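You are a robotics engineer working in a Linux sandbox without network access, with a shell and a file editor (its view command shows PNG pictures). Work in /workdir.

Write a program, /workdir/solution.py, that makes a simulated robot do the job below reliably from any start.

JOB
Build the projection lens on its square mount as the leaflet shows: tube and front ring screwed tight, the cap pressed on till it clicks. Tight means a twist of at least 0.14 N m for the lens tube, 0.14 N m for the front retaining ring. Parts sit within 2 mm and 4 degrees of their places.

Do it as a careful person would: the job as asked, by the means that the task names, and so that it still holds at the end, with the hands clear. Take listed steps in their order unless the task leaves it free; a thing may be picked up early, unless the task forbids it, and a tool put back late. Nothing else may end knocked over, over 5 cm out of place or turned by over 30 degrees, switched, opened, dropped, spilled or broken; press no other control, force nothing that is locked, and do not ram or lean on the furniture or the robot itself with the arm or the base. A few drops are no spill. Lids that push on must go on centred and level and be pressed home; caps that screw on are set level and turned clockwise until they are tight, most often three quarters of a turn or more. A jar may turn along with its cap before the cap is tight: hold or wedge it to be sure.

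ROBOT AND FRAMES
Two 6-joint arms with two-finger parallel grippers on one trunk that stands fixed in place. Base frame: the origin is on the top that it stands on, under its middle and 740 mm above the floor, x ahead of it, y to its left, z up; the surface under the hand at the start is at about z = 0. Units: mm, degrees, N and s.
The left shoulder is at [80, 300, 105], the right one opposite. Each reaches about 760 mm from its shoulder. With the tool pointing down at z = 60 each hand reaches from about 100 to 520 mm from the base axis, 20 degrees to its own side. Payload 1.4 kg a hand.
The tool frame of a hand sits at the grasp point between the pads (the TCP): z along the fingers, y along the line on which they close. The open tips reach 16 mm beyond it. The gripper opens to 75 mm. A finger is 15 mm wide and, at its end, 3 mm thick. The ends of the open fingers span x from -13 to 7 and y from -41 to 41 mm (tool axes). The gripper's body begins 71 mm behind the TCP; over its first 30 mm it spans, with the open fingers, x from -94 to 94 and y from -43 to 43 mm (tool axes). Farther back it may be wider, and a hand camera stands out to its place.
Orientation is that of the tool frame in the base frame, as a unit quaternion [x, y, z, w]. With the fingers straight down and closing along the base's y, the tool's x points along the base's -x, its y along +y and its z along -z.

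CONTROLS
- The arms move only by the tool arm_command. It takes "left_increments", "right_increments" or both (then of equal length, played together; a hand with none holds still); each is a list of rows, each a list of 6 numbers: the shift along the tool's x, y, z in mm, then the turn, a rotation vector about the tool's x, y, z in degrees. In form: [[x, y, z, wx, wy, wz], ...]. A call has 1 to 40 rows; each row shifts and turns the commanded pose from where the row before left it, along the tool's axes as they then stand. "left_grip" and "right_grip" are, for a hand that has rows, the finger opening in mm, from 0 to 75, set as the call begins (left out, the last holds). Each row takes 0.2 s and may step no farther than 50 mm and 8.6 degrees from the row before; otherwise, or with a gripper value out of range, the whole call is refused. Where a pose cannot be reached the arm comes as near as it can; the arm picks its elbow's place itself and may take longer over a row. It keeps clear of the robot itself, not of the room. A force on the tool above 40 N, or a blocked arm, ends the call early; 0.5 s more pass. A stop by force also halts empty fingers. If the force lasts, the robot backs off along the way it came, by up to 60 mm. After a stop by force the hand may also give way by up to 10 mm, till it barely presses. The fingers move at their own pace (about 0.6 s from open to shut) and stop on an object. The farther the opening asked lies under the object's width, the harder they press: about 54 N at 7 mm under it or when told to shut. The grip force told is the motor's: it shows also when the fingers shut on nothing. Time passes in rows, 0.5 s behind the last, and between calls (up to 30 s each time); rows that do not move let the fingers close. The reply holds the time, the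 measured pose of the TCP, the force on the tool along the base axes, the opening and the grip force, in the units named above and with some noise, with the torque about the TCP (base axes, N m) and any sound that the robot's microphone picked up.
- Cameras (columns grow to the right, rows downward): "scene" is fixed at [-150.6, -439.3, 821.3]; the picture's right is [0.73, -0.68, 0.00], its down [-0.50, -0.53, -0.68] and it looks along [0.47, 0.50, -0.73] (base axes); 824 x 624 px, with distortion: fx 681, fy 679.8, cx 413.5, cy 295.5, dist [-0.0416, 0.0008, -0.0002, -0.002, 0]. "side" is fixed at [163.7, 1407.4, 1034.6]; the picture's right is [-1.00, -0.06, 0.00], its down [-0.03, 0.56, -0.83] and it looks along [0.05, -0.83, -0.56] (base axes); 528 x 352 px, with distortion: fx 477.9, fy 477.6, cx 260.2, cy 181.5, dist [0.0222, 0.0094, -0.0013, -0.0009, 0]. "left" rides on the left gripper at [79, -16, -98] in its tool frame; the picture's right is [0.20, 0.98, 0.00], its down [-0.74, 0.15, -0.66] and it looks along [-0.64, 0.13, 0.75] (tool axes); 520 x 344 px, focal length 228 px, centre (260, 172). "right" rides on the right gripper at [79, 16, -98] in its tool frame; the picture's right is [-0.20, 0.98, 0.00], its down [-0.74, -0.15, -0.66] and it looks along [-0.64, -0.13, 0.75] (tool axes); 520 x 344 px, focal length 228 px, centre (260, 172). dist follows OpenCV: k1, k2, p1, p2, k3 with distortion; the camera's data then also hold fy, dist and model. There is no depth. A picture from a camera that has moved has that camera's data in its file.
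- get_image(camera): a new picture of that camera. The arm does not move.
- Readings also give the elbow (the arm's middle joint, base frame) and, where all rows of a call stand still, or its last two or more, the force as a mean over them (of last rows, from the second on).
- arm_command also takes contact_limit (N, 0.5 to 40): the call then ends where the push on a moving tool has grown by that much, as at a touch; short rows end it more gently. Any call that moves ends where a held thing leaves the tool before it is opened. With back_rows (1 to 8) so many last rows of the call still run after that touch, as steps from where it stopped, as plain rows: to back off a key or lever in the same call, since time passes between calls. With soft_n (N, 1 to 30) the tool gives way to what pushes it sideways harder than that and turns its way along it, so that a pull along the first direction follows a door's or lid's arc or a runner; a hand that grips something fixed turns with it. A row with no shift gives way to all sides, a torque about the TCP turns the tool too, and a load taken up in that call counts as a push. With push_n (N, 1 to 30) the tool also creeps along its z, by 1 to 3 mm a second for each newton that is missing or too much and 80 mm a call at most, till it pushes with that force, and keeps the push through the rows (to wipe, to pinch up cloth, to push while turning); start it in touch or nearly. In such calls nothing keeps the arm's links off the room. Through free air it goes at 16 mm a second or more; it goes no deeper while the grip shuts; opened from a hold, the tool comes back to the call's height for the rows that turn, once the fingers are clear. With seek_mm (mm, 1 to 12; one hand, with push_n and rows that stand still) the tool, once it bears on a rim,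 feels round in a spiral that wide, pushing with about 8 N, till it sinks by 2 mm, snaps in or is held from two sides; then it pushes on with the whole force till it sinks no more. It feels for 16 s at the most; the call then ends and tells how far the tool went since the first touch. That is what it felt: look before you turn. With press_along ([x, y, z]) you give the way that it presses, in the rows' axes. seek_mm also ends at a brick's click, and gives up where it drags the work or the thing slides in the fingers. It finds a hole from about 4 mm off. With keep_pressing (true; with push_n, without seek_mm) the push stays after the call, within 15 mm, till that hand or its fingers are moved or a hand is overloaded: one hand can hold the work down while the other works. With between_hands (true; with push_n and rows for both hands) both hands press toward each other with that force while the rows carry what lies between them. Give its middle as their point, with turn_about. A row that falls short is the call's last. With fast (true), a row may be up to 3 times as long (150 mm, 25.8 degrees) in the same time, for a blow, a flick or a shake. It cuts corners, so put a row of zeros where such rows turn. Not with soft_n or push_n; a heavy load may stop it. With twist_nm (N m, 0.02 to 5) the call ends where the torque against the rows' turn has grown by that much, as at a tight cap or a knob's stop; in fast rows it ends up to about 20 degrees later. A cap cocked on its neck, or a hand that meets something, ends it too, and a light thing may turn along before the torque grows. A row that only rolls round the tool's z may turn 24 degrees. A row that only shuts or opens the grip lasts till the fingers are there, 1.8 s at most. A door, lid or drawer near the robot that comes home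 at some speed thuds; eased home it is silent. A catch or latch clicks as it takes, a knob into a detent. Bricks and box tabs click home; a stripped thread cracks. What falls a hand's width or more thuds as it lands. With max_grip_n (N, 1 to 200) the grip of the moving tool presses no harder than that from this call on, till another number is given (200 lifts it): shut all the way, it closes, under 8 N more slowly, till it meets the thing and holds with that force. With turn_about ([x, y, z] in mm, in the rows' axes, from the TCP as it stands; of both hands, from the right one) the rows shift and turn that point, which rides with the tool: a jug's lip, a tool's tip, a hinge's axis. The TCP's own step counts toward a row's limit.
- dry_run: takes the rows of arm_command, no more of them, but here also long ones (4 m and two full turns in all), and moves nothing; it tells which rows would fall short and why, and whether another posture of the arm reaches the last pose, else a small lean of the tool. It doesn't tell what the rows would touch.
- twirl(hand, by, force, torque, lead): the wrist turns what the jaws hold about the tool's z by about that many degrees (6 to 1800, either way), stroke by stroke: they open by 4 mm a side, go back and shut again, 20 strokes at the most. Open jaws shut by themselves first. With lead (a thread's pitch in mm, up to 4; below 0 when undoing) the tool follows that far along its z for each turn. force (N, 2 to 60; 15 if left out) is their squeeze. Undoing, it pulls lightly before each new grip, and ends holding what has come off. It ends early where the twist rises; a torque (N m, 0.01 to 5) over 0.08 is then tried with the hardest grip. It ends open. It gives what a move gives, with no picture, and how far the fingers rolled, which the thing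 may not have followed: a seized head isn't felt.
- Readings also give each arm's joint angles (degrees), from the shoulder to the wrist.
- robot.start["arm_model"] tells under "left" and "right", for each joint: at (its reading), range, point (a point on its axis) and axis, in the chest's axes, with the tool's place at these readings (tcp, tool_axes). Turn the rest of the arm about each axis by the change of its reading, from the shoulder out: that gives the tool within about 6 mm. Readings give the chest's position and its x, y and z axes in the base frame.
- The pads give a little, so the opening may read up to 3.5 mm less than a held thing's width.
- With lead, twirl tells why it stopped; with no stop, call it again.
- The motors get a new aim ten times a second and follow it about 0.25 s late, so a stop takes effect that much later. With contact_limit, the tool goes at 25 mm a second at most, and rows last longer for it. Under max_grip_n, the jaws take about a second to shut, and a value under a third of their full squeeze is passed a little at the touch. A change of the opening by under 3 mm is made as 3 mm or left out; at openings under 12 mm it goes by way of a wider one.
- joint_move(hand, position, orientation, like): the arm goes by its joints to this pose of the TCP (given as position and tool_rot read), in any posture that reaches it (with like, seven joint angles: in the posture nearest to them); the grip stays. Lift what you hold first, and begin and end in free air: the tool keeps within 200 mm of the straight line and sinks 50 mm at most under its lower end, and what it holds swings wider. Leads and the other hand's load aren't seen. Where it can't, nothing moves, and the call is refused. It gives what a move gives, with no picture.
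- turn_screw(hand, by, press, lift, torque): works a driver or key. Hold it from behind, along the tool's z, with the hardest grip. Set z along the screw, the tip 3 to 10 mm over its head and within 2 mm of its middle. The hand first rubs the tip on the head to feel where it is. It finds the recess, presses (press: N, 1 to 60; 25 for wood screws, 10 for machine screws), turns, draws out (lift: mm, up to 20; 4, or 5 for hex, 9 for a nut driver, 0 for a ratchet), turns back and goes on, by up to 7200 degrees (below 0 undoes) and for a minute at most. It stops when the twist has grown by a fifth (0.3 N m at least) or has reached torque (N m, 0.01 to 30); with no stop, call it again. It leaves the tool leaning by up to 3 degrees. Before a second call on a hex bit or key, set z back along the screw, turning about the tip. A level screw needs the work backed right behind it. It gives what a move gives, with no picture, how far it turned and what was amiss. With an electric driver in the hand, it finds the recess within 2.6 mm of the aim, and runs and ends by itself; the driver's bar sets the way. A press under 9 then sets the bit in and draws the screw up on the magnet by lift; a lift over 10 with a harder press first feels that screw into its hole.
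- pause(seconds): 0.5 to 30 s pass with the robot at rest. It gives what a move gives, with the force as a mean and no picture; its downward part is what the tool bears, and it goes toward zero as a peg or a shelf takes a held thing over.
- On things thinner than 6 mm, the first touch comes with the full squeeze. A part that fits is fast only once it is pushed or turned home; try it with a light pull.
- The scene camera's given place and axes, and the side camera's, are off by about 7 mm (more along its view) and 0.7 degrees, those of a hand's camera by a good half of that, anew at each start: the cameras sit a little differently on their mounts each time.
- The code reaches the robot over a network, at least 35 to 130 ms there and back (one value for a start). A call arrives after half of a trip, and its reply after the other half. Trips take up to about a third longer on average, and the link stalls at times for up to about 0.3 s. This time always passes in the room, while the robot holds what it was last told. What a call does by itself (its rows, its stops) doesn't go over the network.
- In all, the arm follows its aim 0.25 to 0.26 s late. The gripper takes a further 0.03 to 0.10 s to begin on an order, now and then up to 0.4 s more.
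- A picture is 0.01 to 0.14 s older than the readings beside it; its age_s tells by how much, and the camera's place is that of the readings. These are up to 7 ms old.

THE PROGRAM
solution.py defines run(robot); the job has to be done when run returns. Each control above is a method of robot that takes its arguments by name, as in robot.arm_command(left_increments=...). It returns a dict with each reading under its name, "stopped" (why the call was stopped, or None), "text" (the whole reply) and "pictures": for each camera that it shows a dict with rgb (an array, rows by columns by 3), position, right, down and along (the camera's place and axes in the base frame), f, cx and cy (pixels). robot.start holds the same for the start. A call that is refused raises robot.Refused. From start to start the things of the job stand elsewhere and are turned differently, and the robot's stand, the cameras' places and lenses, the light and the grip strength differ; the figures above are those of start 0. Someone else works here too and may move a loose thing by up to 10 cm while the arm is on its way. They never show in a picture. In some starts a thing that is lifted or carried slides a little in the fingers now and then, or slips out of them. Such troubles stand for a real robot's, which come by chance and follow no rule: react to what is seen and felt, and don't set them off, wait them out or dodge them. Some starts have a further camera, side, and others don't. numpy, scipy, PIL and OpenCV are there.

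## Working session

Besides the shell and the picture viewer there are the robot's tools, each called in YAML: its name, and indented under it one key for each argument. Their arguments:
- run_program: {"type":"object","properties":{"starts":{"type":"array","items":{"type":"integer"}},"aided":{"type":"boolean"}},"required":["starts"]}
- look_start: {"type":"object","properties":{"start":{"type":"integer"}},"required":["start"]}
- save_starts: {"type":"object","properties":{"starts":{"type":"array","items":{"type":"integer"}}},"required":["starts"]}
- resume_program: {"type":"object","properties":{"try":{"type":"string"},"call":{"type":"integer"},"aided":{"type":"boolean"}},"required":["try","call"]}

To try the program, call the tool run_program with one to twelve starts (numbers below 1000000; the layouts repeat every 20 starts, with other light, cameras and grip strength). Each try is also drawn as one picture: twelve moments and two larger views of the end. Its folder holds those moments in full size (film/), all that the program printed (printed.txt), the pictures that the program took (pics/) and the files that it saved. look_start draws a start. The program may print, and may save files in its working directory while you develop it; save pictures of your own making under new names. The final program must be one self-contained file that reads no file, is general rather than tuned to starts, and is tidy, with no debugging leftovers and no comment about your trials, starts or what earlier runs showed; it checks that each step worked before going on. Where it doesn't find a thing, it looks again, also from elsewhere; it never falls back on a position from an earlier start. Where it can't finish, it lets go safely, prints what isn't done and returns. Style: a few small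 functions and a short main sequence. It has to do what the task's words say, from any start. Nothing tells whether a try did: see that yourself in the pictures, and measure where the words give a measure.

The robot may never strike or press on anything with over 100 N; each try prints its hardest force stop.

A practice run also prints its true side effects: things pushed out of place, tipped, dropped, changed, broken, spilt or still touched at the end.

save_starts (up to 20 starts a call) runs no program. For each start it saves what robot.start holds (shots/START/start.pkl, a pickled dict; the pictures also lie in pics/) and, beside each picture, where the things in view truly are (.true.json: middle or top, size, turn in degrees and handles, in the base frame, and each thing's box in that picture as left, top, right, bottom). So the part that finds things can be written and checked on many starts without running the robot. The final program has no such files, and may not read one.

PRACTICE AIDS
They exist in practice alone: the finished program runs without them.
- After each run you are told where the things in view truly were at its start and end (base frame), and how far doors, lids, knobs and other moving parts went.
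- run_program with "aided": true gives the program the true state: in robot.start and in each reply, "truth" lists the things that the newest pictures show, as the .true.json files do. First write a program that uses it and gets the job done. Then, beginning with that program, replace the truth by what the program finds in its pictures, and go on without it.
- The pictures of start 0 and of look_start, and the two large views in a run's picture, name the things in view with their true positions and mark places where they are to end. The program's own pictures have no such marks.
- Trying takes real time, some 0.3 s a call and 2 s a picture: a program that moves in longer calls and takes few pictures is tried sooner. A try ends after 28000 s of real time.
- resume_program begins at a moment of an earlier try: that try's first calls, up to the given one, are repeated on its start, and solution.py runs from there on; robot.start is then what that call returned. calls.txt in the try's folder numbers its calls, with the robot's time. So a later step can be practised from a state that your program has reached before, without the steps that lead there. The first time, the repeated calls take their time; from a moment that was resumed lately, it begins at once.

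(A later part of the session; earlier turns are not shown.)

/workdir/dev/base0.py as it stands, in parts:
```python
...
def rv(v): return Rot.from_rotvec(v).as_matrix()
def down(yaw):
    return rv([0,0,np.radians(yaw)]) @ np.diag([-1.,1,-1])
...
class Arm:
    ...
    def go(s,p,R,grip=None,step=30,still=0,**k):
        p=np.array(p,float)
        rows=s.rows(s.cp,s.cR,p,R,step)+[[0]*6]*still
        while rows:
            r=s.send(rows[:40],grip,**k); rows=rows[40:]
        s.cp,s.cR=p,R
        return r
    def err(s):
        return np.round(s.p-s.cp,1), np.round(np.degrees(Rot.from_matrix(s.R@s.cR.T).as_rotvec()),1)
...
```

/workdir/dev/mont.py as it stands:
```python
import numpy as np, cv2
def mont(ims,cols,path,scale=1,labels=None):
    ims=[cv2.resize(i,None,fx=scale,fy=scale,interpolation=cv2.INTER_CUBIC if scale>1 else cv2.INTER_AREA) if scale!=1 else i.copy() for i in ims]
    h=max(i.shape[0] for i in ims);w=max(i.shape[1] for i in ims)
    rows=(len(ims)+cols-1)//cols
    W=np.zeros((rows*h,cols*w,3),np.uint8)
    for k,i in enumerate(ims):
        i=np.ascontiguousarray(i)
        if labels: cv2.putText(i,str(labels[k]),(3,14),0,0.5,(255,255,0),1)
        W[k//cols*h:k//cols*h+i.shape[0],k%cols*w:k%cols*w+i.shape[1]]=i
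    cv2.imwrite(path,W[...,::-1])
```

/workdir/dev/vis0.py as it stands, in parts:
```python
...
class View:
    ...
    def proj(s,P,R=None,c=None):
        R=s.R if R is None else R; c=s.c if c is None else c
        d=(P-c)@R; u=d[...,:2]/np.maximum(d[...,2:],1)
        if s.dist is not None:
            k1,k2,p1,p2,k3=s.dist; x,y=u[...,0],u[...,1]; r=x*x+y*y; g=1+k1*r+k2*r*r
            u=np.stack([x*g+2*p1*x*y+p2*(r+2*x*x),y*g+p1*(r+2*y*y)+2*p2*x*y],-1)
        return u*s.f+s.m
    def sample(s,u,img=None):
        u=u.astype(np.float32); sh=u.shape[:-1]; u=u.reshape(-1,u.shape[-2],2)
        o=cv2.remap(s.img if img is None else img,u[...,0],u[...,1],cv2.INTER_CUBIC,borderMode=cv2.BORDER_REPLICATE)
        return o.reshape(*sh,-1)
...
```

run_program:
  starts: [0]
  aided: true

```text
start 0: the program ran to its end; ended at 139 s after 142 calls; force stops 0; side effects: none; picture: runs/008_start0/film.png
truly, at the start (base frame, mm): blue lens cell middle [406.0, 75.0, 8.0], turned -148.0 degrees; spacer ring middle [382.0, -163.0, 8.0], turned -123.0 degrees; gold lens cell middle [208.0, 210.0, 9.0], turned -142.0 degrees; aperture stop middle [314.0, -61.0, 7.0], turned 142.0 degrees; red lens cell middle [251.0, 42.0, 7.0], turned -166.0 degrees; ribbed grip ring middle [210.0, 370.0, 13.0], turned 163.0 degrees; lens tube middle [393.0, -332.0, 23.0], turned 89.0 degrees; front retaining ring middle [380.0, -57.0, 10.0], turned -85.0 degrees; orange dust cap middle [392.0, 311.0, 6.0], turned 161.0 degrees; square lens mount middle [330.0, 40.0, 16.0], turned -90.0 degrees; dust blower middle [665.0, -310.0, 66.0], turned -90.0 degrees; sealed lens paper pack middle [660.0, 430.0, 23.0], turned -85.0 degrees; lens leaflet middle [627.0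, 60.0, 133.0], turned -97.0 degrees
truly, at the end (base frame, mm): blue lens cell middle [329.0, 41.0, 27.0], turned -158.0 degrees; spacer ring middle [382.0, -163.0, 8.0], turned -123.0 degrees; gold lens cell middle [329.0, 41.0, 39.0], turned -159.0 degrees; aperture stop middle [314.0, -61.0, 7.0], turned 142.0 degrees; red lens cell middle [329.0, 42.0, 50.0], turned -157.0 degrees; ribbed grip ring middle [210.0, 370.0, 13.0], turned 163.0 degrees; lens tube middle [393.0, -332.0, 23.0], turned 89.0 degrees; front retaining ring middle [380.0, -57.0, 10.0], turned -85.0 degrees; orange dust cap middle [392.0, 311.0, 6.0], turned 161.0 degrees; square lens mount middle [330.0, 40.0, 16.0], turned -90.0 degrees; dust blower middle [665.0, -310.0, 66.0], turned -90.0 degrees; lens leaflet middle [627.0, 60.0, 133.0], turned -97.0 degrees
```

```bash
cd /workdir; cat runs/008*/log.txt | sed 's/array//g'
```

```text
blue lens cell at [405.7  75.5  20.6] (([406.,  75.,   8.]), 0, [0.0, 15.0])
grip 33.2 15.9 [406.   76.1  19.9] (([406.,  75.,   8.]), 0, [0.0, 15.0])
lift 33.5 [404.7  75.4  66.7] (([406.,  75.,  50.]), 0, [43.0, 58.0])
in hand [-1.5  0.4 16.7]
hover [328.7  41.2  52.3] [328.7  40.8  53.2] (([329.,  41.,  35.]), 0, [28.0, 43.0])
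  dn [328.4  41.1  50.8] [ 4.  -3.6  1.5] None (([329.,  41.,  34.]), 0, [26.0, 42.0])
  dn [328.2  41.2  49. ] [ 2.7 -1.6  1.6] None (([329.,  41.,  32.]), 0, [25.0, 40.0])
  dn [328.5  40.4  47.5] [ 2.3 -1.7  1.5] None (([329.,  41.,  30.]), 1, [23.0, 38.0])
  dn [328.8  39.9  44.5] [ 0.7 -0.6  0.2] None (([330.,  41.,  28.]), 1, [20.0, 35.0])
  dn [328.9  41.6  43.3] [ 0.9 -0.8  0.4] None (([329.,  41.,  27.]), 1, [19.0, 34.0])
  dn [328.4  40.6  43.3] [-0.2  0.7  0.4] None (([329.,  41.,  27.]), 1, [19.0, 34.0])
  dn [328.4  40.3  43.2] [-0.3  0.8  2.3] None (([329.,  41.,  27.]), 1, [19.0, 34.0])
  dn [328.6  40.4  43.1] [ 1.2 -1.   3.7] None (([329.,  41.,  27.]), 0, [19.0, 34.0])
  dn [328.7  40.5  43. ] [ 2.2 -2.1  4.5] None (([329.,  41.,  27.]), 0, [19.0, 34.0])
open (([329.,  41.,  27.]), 0, [19.0, 34.0])
up (([329.,  41.,  27.]), 0, [19.0, 34.0])
gold lens cell at [208.1 210.3  21.3] (([208., 210.,   9.]), 0, [0.0, 17.0])
grip 33.2 15.9 [207.7 210.1  20.4] (([207., 210.,   9.]), 0, [0.0, 17.0])
lift 33.2 [205.7 212.4  78.8] (([205., 211.,  67.]), 1, [58.0, 76.0])
in hand [-0.4 -1.6 11.8]
hover [331.9  42.8  60.7] [332.3  42.9  60.3] (([332.,  43.,  48.]), 0, [39.0, 56.0])
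  dn [331.5  42.8  58.8] [ 3.9 -3.7  1. ] None (([332.,  44.,  46.]), 0, [37.0, 55.0])
  dn [332.6  42.5  57.8] [ 3.4 -2.7  1. ] None (([332.,  43.,  45.]), 0, [37.0, 54.0])
  dn [331.4  43.4  55.3] [ 3.1 -3.   0.3] None (([331.,  44.,  43.]), 0, [34.0, 51.0])
  dn [331.5  43.   55.3] [ 1.6 -1.4  0.7] None (([331.,  44.,  43.]), 0, [34.0, 51.0])
  dn [331.6  43.   55.2] [ 0.7 -0.7  1.6] None (([331.,  44.,  43.]), 0, [34.0, 51.0])
  dn [331.7  42.9  55. ] [ 2.2 -2.1  2.7] None (([331.,  44.,  43.]), 0, [34.0, 51.0])
  dn [331.2  42.8  55. ] [ 0.7 -0.2  2.8] None (([331.,  44.,  43.]), 0, [34.0, 51.0])
  dn [332.5  43.8  55. ] [ 2.2 -2.   4.3] None (([331.,  44.,  43.]), 0, [34.0, 51.0])
  dn [331.6  42.7  55. ] [ 3.7 -2.9  5.9] None (([331.,  44.,  43.]), 0, [34.0, 51.0])
open (([330.,  43.,  41.]), 11, [28.0, 54.0])
up (([330.,  43.,  41.]), 11, [28.0, 54.0])
red lens cell at [250.8  43.2  20.3] (([251.,  42.,   7.]), 0, [0.0, 14.0])
grip 33.5 16.1 [250.4  43.1  20.4] (([251.,  42.,   7.]), 0, [0.0, 14.0])
lift 33.5 [249.2  44.   95.9] (([250.,  42.,  82.]), 1, [75.0, 90.0])
in hand [-2.5 -0.5 13.8]
hover [326.4  44.2  80.1] [326.6  44.1  80.8] (([327.,  43.,  67.]), 0, [60.0, 74.0])
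  dn [327.4  44.   79.2] [ 3.  -3.   1.4] None (([328.,  42.,  66.]), 0, [59.0, 73.0])
  dn [326.2  44.6  75.8] [ 3.7 -3.7  0.7] None (([327.,  43.,  63.]), 0, [56.0, 70.0])
  dn [327.3  44.4  74.7] [ 3.4 -3.7  1. ] None (([328.,  43.,  62.]), 0, [55.0, 69.0])
  dn [326.7  44.3  73.3] [ 3.6 -3.2  0.9] None (([328.,  43.,  60.]), 0, [53.0, 67.0])
  dn [327.2  43.8  72.5] [ 3.4 -3.2  1.2] None (([328.,  43.,  59.]), 0, [52.0, 67.0])
  dn [327.3  43.7  69. ] [ 2.9 -3.2  0.5] None (([328.,  42.,  56.]), 0, [49.0, 63.0])
  dn [327.3  43.4  67.3] [ 3.7 -3.7  0.9] None (([329.,  42.,  54.]), 0, [47.0, 61.0])
  dn [327.7  43.2  64.8] [ 4.5 -4.5  1.4] None (([329.,  42.,  52.]), 1, [45.0, 59.0])
  dn [327.5  43.   64.1] [ 4.2 -4.   2. ] None (([329.,  42.,  51.]), 1, [44.0, 58.0])
open (([329.,  42.,  50.]), 0, [43.0, 57.0])
up (([329.,  42.,  50.]), 0, [43.0, 57.0])
```

```bash
cd /workdir; python3 - <<'EOF'
import sys,pickle; sys.path.insert(0,'dev')
from mont import *
ims=[]
for s,side in[(0,'left'),(0,'right'),(1,'left'),(18,'right')]:
    S=pickle.load(open(f'shots/{s}/start.pkl','rb')); im=S['pictures'][side]['rgb'][110:240,150:370]
    ims.append((255*(im/255.)**0.7).astype(np.uint8))
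D=pickle.load(open('runs/008_start0/data.pkl','rb'))
for i in (1,2,3,16): ims.append(D[i]['pic']['rgb'][70:200,150:370])
mont(ims,2,'/tmp/a.png',3.5)
EOF
```

```text
(no output)
```

View /tmp/a.png

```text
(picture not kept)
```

```bash
cd /workdir; cat > dev/tips.py <<'EOF'
import sys,pickle; sys.path.insert(0,'/workdir/dev')
from vis0 import *
np.set_printoptions(suppress=True,linewidth=160,precision=2)
def tip_px(V,guess,body):
    k=4; x0,y0=int(guess[0])-25,int(guess[1])-22
    g=cv2.resize(V.img[y0:y0+60,x0:x0+50].mean(2),None,fx=k,fy=k,interpolation=cv2.INTER_CUBIC)
    dark=np.percentile(g[-40:],15); light=np.median(g[:100])
    n,lab=cv2.connectedComponents((g<(dark+light)/2).astype(np.uint8))
    l=np.bincount(lab[-1],minlength=2)[1:].argmax()+1
    ys,xs=np.nonzero(lab==l)
    if len(ys)==0: return np.array([np.nan]*2)
    top=ys.min()
    return np.array([x0+(xs[ys<top+6].mean()+.5)/k-.5,y0+top/k-.5])
for side in('left','right'):
  O=[]
  for s in range(20):
    S=pickle.load(open(f'shots/{s}/start.pkl','rb')); V=View(S['pictures'][side])
    p=np.array(S[side+'_position']);R=Rot.from_quat(S[side+'_tool_rot']).as_matrix()
    c=R.T@(V.c-p);Rc=R.T@V.R;w=S[side+'_width']
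    o=[]
    for sg in(-1,1):
        u=tip_px(V,V.proj(p+R@[0,sg*(w/2+1),16]),None)
        d=Rc@np.r_[(u-V.m)/V.f,1]; o+=list((c+d*(16-c[2])/d[2])[:2])
    O.append(o)
    if s==0: print(c,Rc.T)
  O=np.array(O); print(side,np.median(O,0),O.std(0)); print(np.c_[O[:,0]-O[:,2],O[:,3]-O[:,1],(O[:,0]+O[:,2])/2,(O[:,1]+O[:,3])/2].T)
D=pickle.load(open('runs/004_start0/data.pkl','rb'))['data']
for d in D[30:37]+D[:8]:
    V=View(d['pic']);S=d['r'];side='left'
    p=np.array(S[side+'_position']);R=Rot.from_quat(S[side+'_tool_rot']).as_matrix()
    c=R.T@(V.c-p);Rc=R.T@V.R;w=S[side+'_width'];o=[]
    for sg in(-1,1):
        u=tip_px(V,V.proj(p+R@[0,sg*(w/2+1),16]),None)
        dd=Rc@np.r_[(u-V.m)/V.f,1]; o+=list((c+dd*(16-c[2])/dd[2])[:2])
    print(w,np.array(o),o[3]-o[1]-w,V.f)
EOF
python3 dev/tips.py
```

```text
[ 78.49 -15.83 -97.13] [[ 0.2   0.98  0.  ]
 [-0.74  0.15 -0.66]
 [-0.64  0.13  0.75]]
left [  7.03 -40.41   7.09  39.52] [3.67 2.42 3.96 3.24]
[[ -0.16   0.03   0.37  -0.16 -15.69   0.26  -0.07  -0.27   0.08   0.28   0.03   0.57  -0.37   8.53  -0.65  -0.15  -0.15   0.09   0.04   0.13]
 [ 79.57  77.56  79.35  81.06  83.26  80.41  77.67  79.57  76.48  82.08  81.72  80.42  83.8   76.05  78.96  76.2   79.17  77.47  77.61  75.87]
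 [  0.63   8.68   1.68   8.    10.33   4.36   5.65   3.38   7.84   7.8    6.96   6.33   4.83  11.04  11.81   8.43   7.17   1.11   9.39  11.27]
 [ -0.89  -3.9   -0.03   1.55   3.81  -0.81  -3.89  -3.39  -5.38  -0.21   4.58   1.06  -1.02   0.58   2.26  -2.49  -2.17   2.01  -1.42   2.28]]
[ 78.49  16.54 -98.39] [[-0.2   0.98  0.  ]
 [-0.74 -0.15 -0.66]
 [-0.64 -0.13  0.75]]
right [  6.39 -39.01   6.39  39.05] [2.77 2.16 3.76 2.47]
[[ 0.2   0.13 -0.8   0.75  0.53 -1.   -8.06 -5.49  0.11  0.19  0.23 -0.3  -0.26  0.   -0.24 -0.03  0.22  0.31  0.24  0.33]
 [80.99 79.8  71.71 75.06 78.6  78.76 81.56 80.66 75.75 77.81 79.93 80.13 80.36 78.17 78.69 74.66 81.71 80.39 77.36 80.54]
 [ 5.13  6.2   4.47  7.46  8.06  7.21 10.54 12.01  3.15  5.45  5.37  8.77  5.84  8.19 12.15  6.62  3.41  8.05 -2.01  5.95]
 [-1.43 -1.98 -2.44  1.51  4.34 -0.58 -0.06 -0.26  0.03  1.89  2.28 -0.92 -3.44  0.73 -0.32 -0.89  2.66  2.6  -1.64 -1.54]]
75.1 [  1.37 -39.84   0.55  39.48] 4.2194575227700994 [227.7 227.7]
75.1 [  0.09 -45.78   6.89  51.14] 21.819452558470516 [227.7 227.7]
55.1 [  3.23 -28.23  12.63  37.87] 11.004098809637348 [227.7 227.7]
48.9 [  3.   -27.83   0.62  25.65] 4.5801117667000995 [227.7 227.7]
34.0 [ -0.19 -19.72   1.43  17.81] 3.5306406352680924 [227.7 227.7]
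20.0 [  0.42 -12.72   0.13  11.18] 3.8988561691336017 [227.7 227.7]
0.0 [ 1.27 -0.88  1.27 -0.88] 0.0 [227.7 227.7]
75.1 [  0.69 -40.84   0.56  38.76] 4.495629878650959 [227.7 227.7]
75.1 [  0.65 -41.15   0.6   38.6 ] 4.6475809534108805 [227.7 227.7]
75.1 [  0.76 -41.04   0.54  38.5 ] 4.445112643279032 [227.7 227.7]
75.1 [  0.2  -41.25   0.16  38.45] 4.599753821741217 [227.7 227.7]
75.1 [  0.63 -41.3    0.75  38.4 ] 4.595502682886092 [227.7 227.7]
75.1 [  0.48 -41.24   0.57  38.26] 4.404873575215291 [227.7 227.7]
75.1 [  0.8  -40.92   0.48  38.76] 4.573376828805593 [227.7 227.7]
75.1 [  0.57 -40.75   0.35  38.85] 4.5033957205018 [227.7 227.7]
```

```bash
cd /workdir; cat > solution.py <<'EOF'
import sys; sys.path.insert(0,'/workdir/dev')
from base0 import *
def run(robot):
    L,R=Arm(robot,'left'),Arm(robot,'right')
    data=[]
    L.go([300,200,110],down(0))
    R.go([300,-150,190],down(60)@rv([0,np.radians(-25),0]))
    R.go([300,-100,190],down(90)@rv([0,np.radians(-60),0]),still=2)
    for yaw,g in((0,75),(-90,75),(-90,34),(80,75)):
        L.go([300,200,110],down(yaw),grip=g,still=3)
        data.append((L.p,L.R,{c:robot.get_image(camera=c)['pictures'][c] for c in('right','scene')}))
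    f=open('log.txt','w')
    print(R.err(),R.q,file=f)
    L.go([300,300,100],down(0))
    # self-collision limits near the base, asked by dry_run
    for r in (150,120,92):
      for yaw in (0,60,100):
        for pitch in (0,15,30):
            P=np.array([60+r,300,22.]);Rr=down(yaw)@rv([0,np.radians(pitch),0])
            rows=L.rows(L.cp,L.cR,np.array([300,300,60.]),Rr,step=500,ang=200)+L.rows(np.array([300,300,60.]),Rr,P,Rr,step=15)
            print(r,yaw,pitch,np.round(Rr[:,2],2),robot.dry_run(left_increments=[[float(x) for x in q] for q in rows])['text'][:170],file=f)
    pickle.dump(data,open('data.pkl','wb'))
EOF
```

```text
(no output)
```

run_program:
  starts: [0]
  aided: true

```text
start 0: the program ran to its end; ended at 24 s after 43 calls; force stops 0; side effects: none; picture: runs/009_start0/film.png
truly, at the start (base frame, mm): blue lens cell middle [406.0, 75.0, 8.0], turned -148.0 degrees; spacer ring middle [382.0, -163.0, 8.0], turned -123.0 degrees; gold lens cell middle [208.0, 210.0, 9.0], turned -142.0 degrees; aperture stop middle [314.0, -61.0, 7.0], turned 142.0 degrees; red lens cell middle [251.0, 42.0, 7.0], turned -166.0 degrees; ribbed grip ring middle [210.0, 370.0, 13.0], turned 163.0 degrees; lens tube middle [393.0, -332.0, 23.0], turned 89.0 degrees; front retaining ring middle [380.0, -57.0, 10.0], turned -85.0 degrees; orange dust cap middle [392.0, 311.0, 6.0], turned 161.0 degrees; square lens mount middle [330.0, 40.0, 16.0], turned -90.0 degrees; dust blower middle [665.0, -310.0, 66.0], turned -90.0 degrees; sealed lens paper pack middle [660.0, 430.0, 23.0], turned -85.0 degrees; lens leaflet middle [627.0, 60.0, 133.0], turned -97.0 degrees
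truly, at the end (base frame, mm): blue lens cell middle [406.0, 75.0, 8.0], turned -148.0 degrees; spacer ring middle [382.0, -163.0, 8.0], turned -123.0 degrees; gold lens cell middle [208.0, 210.0, 9.0], turned -142.0 degrees; aperture stop middle [314.0, -61.0, 7.0], turned 142.0 degrees; red lens cell middle [251.0, 42.0, 7.0], turned -166.0 degrees; ribbed grip ring middle [210.0, 370.0, 13.0], turned 163.0 degrees; lens tube middle [393.0, -332.0, 23.0], turned 89.0 degrees; front retaining ring middle [380.0, -57.0, 10.0], turned -85.0 degrees; orange dust cap middle [392.0, 311.0, 6.0], turned 161.0 degrees; square lens mount middle [330.0, 40.0, 16.0], turned -90.0 degrees; lens leaflet middle [627.0, 60.0, 133.0], turned -97.0 degrees; sealed lens paper pack middle [660.0, 430.0, 23.0], turned -85.0 degrees
```

```bash
cd /workdir; cat runs/009*/log.txt; python3 - <<'EOF'
import sys,pickle,glob; sys.path.insert(0,'dev')
from vis0 import *; from mont import mont
D=pickle.load(open(glob.glob('runs/009*/data.pkl')[0],'rb'))
ims=[]
for (p,R,pics),ax,off in zip(D,(0,1,1,1),([0,0,0],[0,0,0],[-44,0,0],[-44,0,0])):
    V=View(pics['right']); a,b=np.meshgrid(np.arange(-160,160,.5),np.arange(-290,30,.5))
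    X=np.zeros(a.shape+(3,));X[...,ax]=a;X[...,2]=b
    im=np.clip(255*(np.clip(V.sample(V.proj(p+(X+off)@R.T)),0,255)/255)**.6,0,255).astype(np.uint8)
    for k in range(0,640,40): im[k+20,::4]=(0,255,255); im[::4,k]=(0,255,255)
    im[580,::2]=(255,0,0); im[::2,320]=(255,0,0)
    ims.append(im)
mont(ims,2,'/tmp/a.png')
EOF
```

```text
(array([-2.4, -0.1,  3. ]), array([-0.4, -0.3, -0.1])) [ 18.3 -12.4   0.  112.2  51.8  35.1 -56.8]
150 0 0 [ 0.  0. -1.] left hand would fall short: row 8 (row 8: the arm would meet the robot's body; short by 13.0 mm and 0.0 degrees; no clear posture reaches the last pose from here; it does
150 0 15 [-0.26  0.   -0.97] every row is in reach
150 0 30 [-0.5   0.   -0.87] every row is in reach
150 60 0 [ 0.  0. -1.] every row is in reach
150 60 15 [-0.13 -0.22 -0.97] every row is in reach
150 60 30 [-0.25 -0.43 -0.87] every row is in reach
150 100 0 [ 0.  0. -1.] every row is in reach
150 100 15 [ 0.04 -0.25 -0.97] every row is in reach
150 100 30 [ 0.09 -0.49 -0.87] every row is in reach
120 0 0 [ 0.  0. -1.] left hand would fall short: row 8, 9, 10 (row 8: the arm would meet the robot's body; short by 13.0 mm and 0.0 degrees; no clear posture reaches the last pose from here; 
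120 0 15 [-0.26  0.   -0.97] left hand would fall short: row 10 (row 10: the arm would meet the robot's body; short by 13.0 mm and 0.0 degrees; no clear posture reaches the last pose from here; it do
120 0 30 [-0.5   0.   -0.87] every row is in reach
120 60 0 [ 0.  0. -1.] every row is in reach
120 60 15 [-0.13 -0.22 -0.97] every row is in reach
120 60 30 [-0.25 -0.43 -0.87] every row is in reach
120 100 0 [ 0.  0. -1.] left hand would fall short: row 10 (row 10: the arm would meet the robot's body; short by 14.0 mm and 0.0 degrees; no clear posture reaches the last pose from here; it do
120 100 15 [ 0.04 -0.25 -0.97] left hand would fall short: row 10 (row 10: the arm would meet the robot's body; short by 12.0 mm and 0.0 degrees; no clear posture reaches the last pose from here; it do
120 100 30 [ 0.09 -0.49 -0.87] left hand would fall short: row 10 (row 10: the arm would meet the robot's body; short by 7.0 mm and 0.0 degrees; no clear posture reaches the last pose from here; it doe
92 0 0 [ 0.  0. -1.] left hand would fall short: row 8, 9, 10, 11, 12 (row 8: the arm would meet the robot's body; short by 13.0 mm and 0.0 degrees; no clear posture reaches the last pose fro
92 0 15 [-0.26  0.   -0.97] left hand would fall short: row 10, 11, 12 (row 10: the arm would meet the robot's body; short by 11.0 mm and 0.0 degrees; no clear posture reaches the last pose from her
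92 0 30 [-0.5   0.   -0.87] left hand would fall short: row 12 (row 12: the arm would meet the robot's body; short by 10.0 mm and 0.0 degrees; no clear posture reaches the last pose from here; it do
92 60 0 [ 0.  0. -1.] left hand would fall short: row 11, 12 (row 11: the arm would meet the robot's body; short by 16.0 mm and 0.0 degrees; no clear posture reaches the last pose from here; i
92 60 15 [-0.13 -0.22 -0.97] left hand would fall short: row 12 (row 12: the arm would meet the robot's body; short by 10.0 mm and 0.0 degrees; no clear posture reaches the last pose from here; it do
92 60 30 [-0.25 -0.43 -0.87] every row is in reach
92 100 0 [ 0.  0. -1.] left hand would fall short: row 9, 10, 11, 12 (row 9: the arm would meet the robot's body; short by 3.0 mm and 0.0 degrees; no clear posture reaches the last pose from he
92 100 15 [ 0.04 -0.25 -0.97] left hand would fall short: row 10, 11, 12 (row 10: the arm would meet the robot's body; short by 14.0 mm and 0.0 degrees; no clear posture reaches the last pose from her
92 100 30 [ 0.09 -0.49 -0.87] left hand would fall short: row 10, 11, 12 (row 10: the arm would meet the robot's body; short by 11.0 mm and 0.0 degrees; no clear posture reaches the last pose from her
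```

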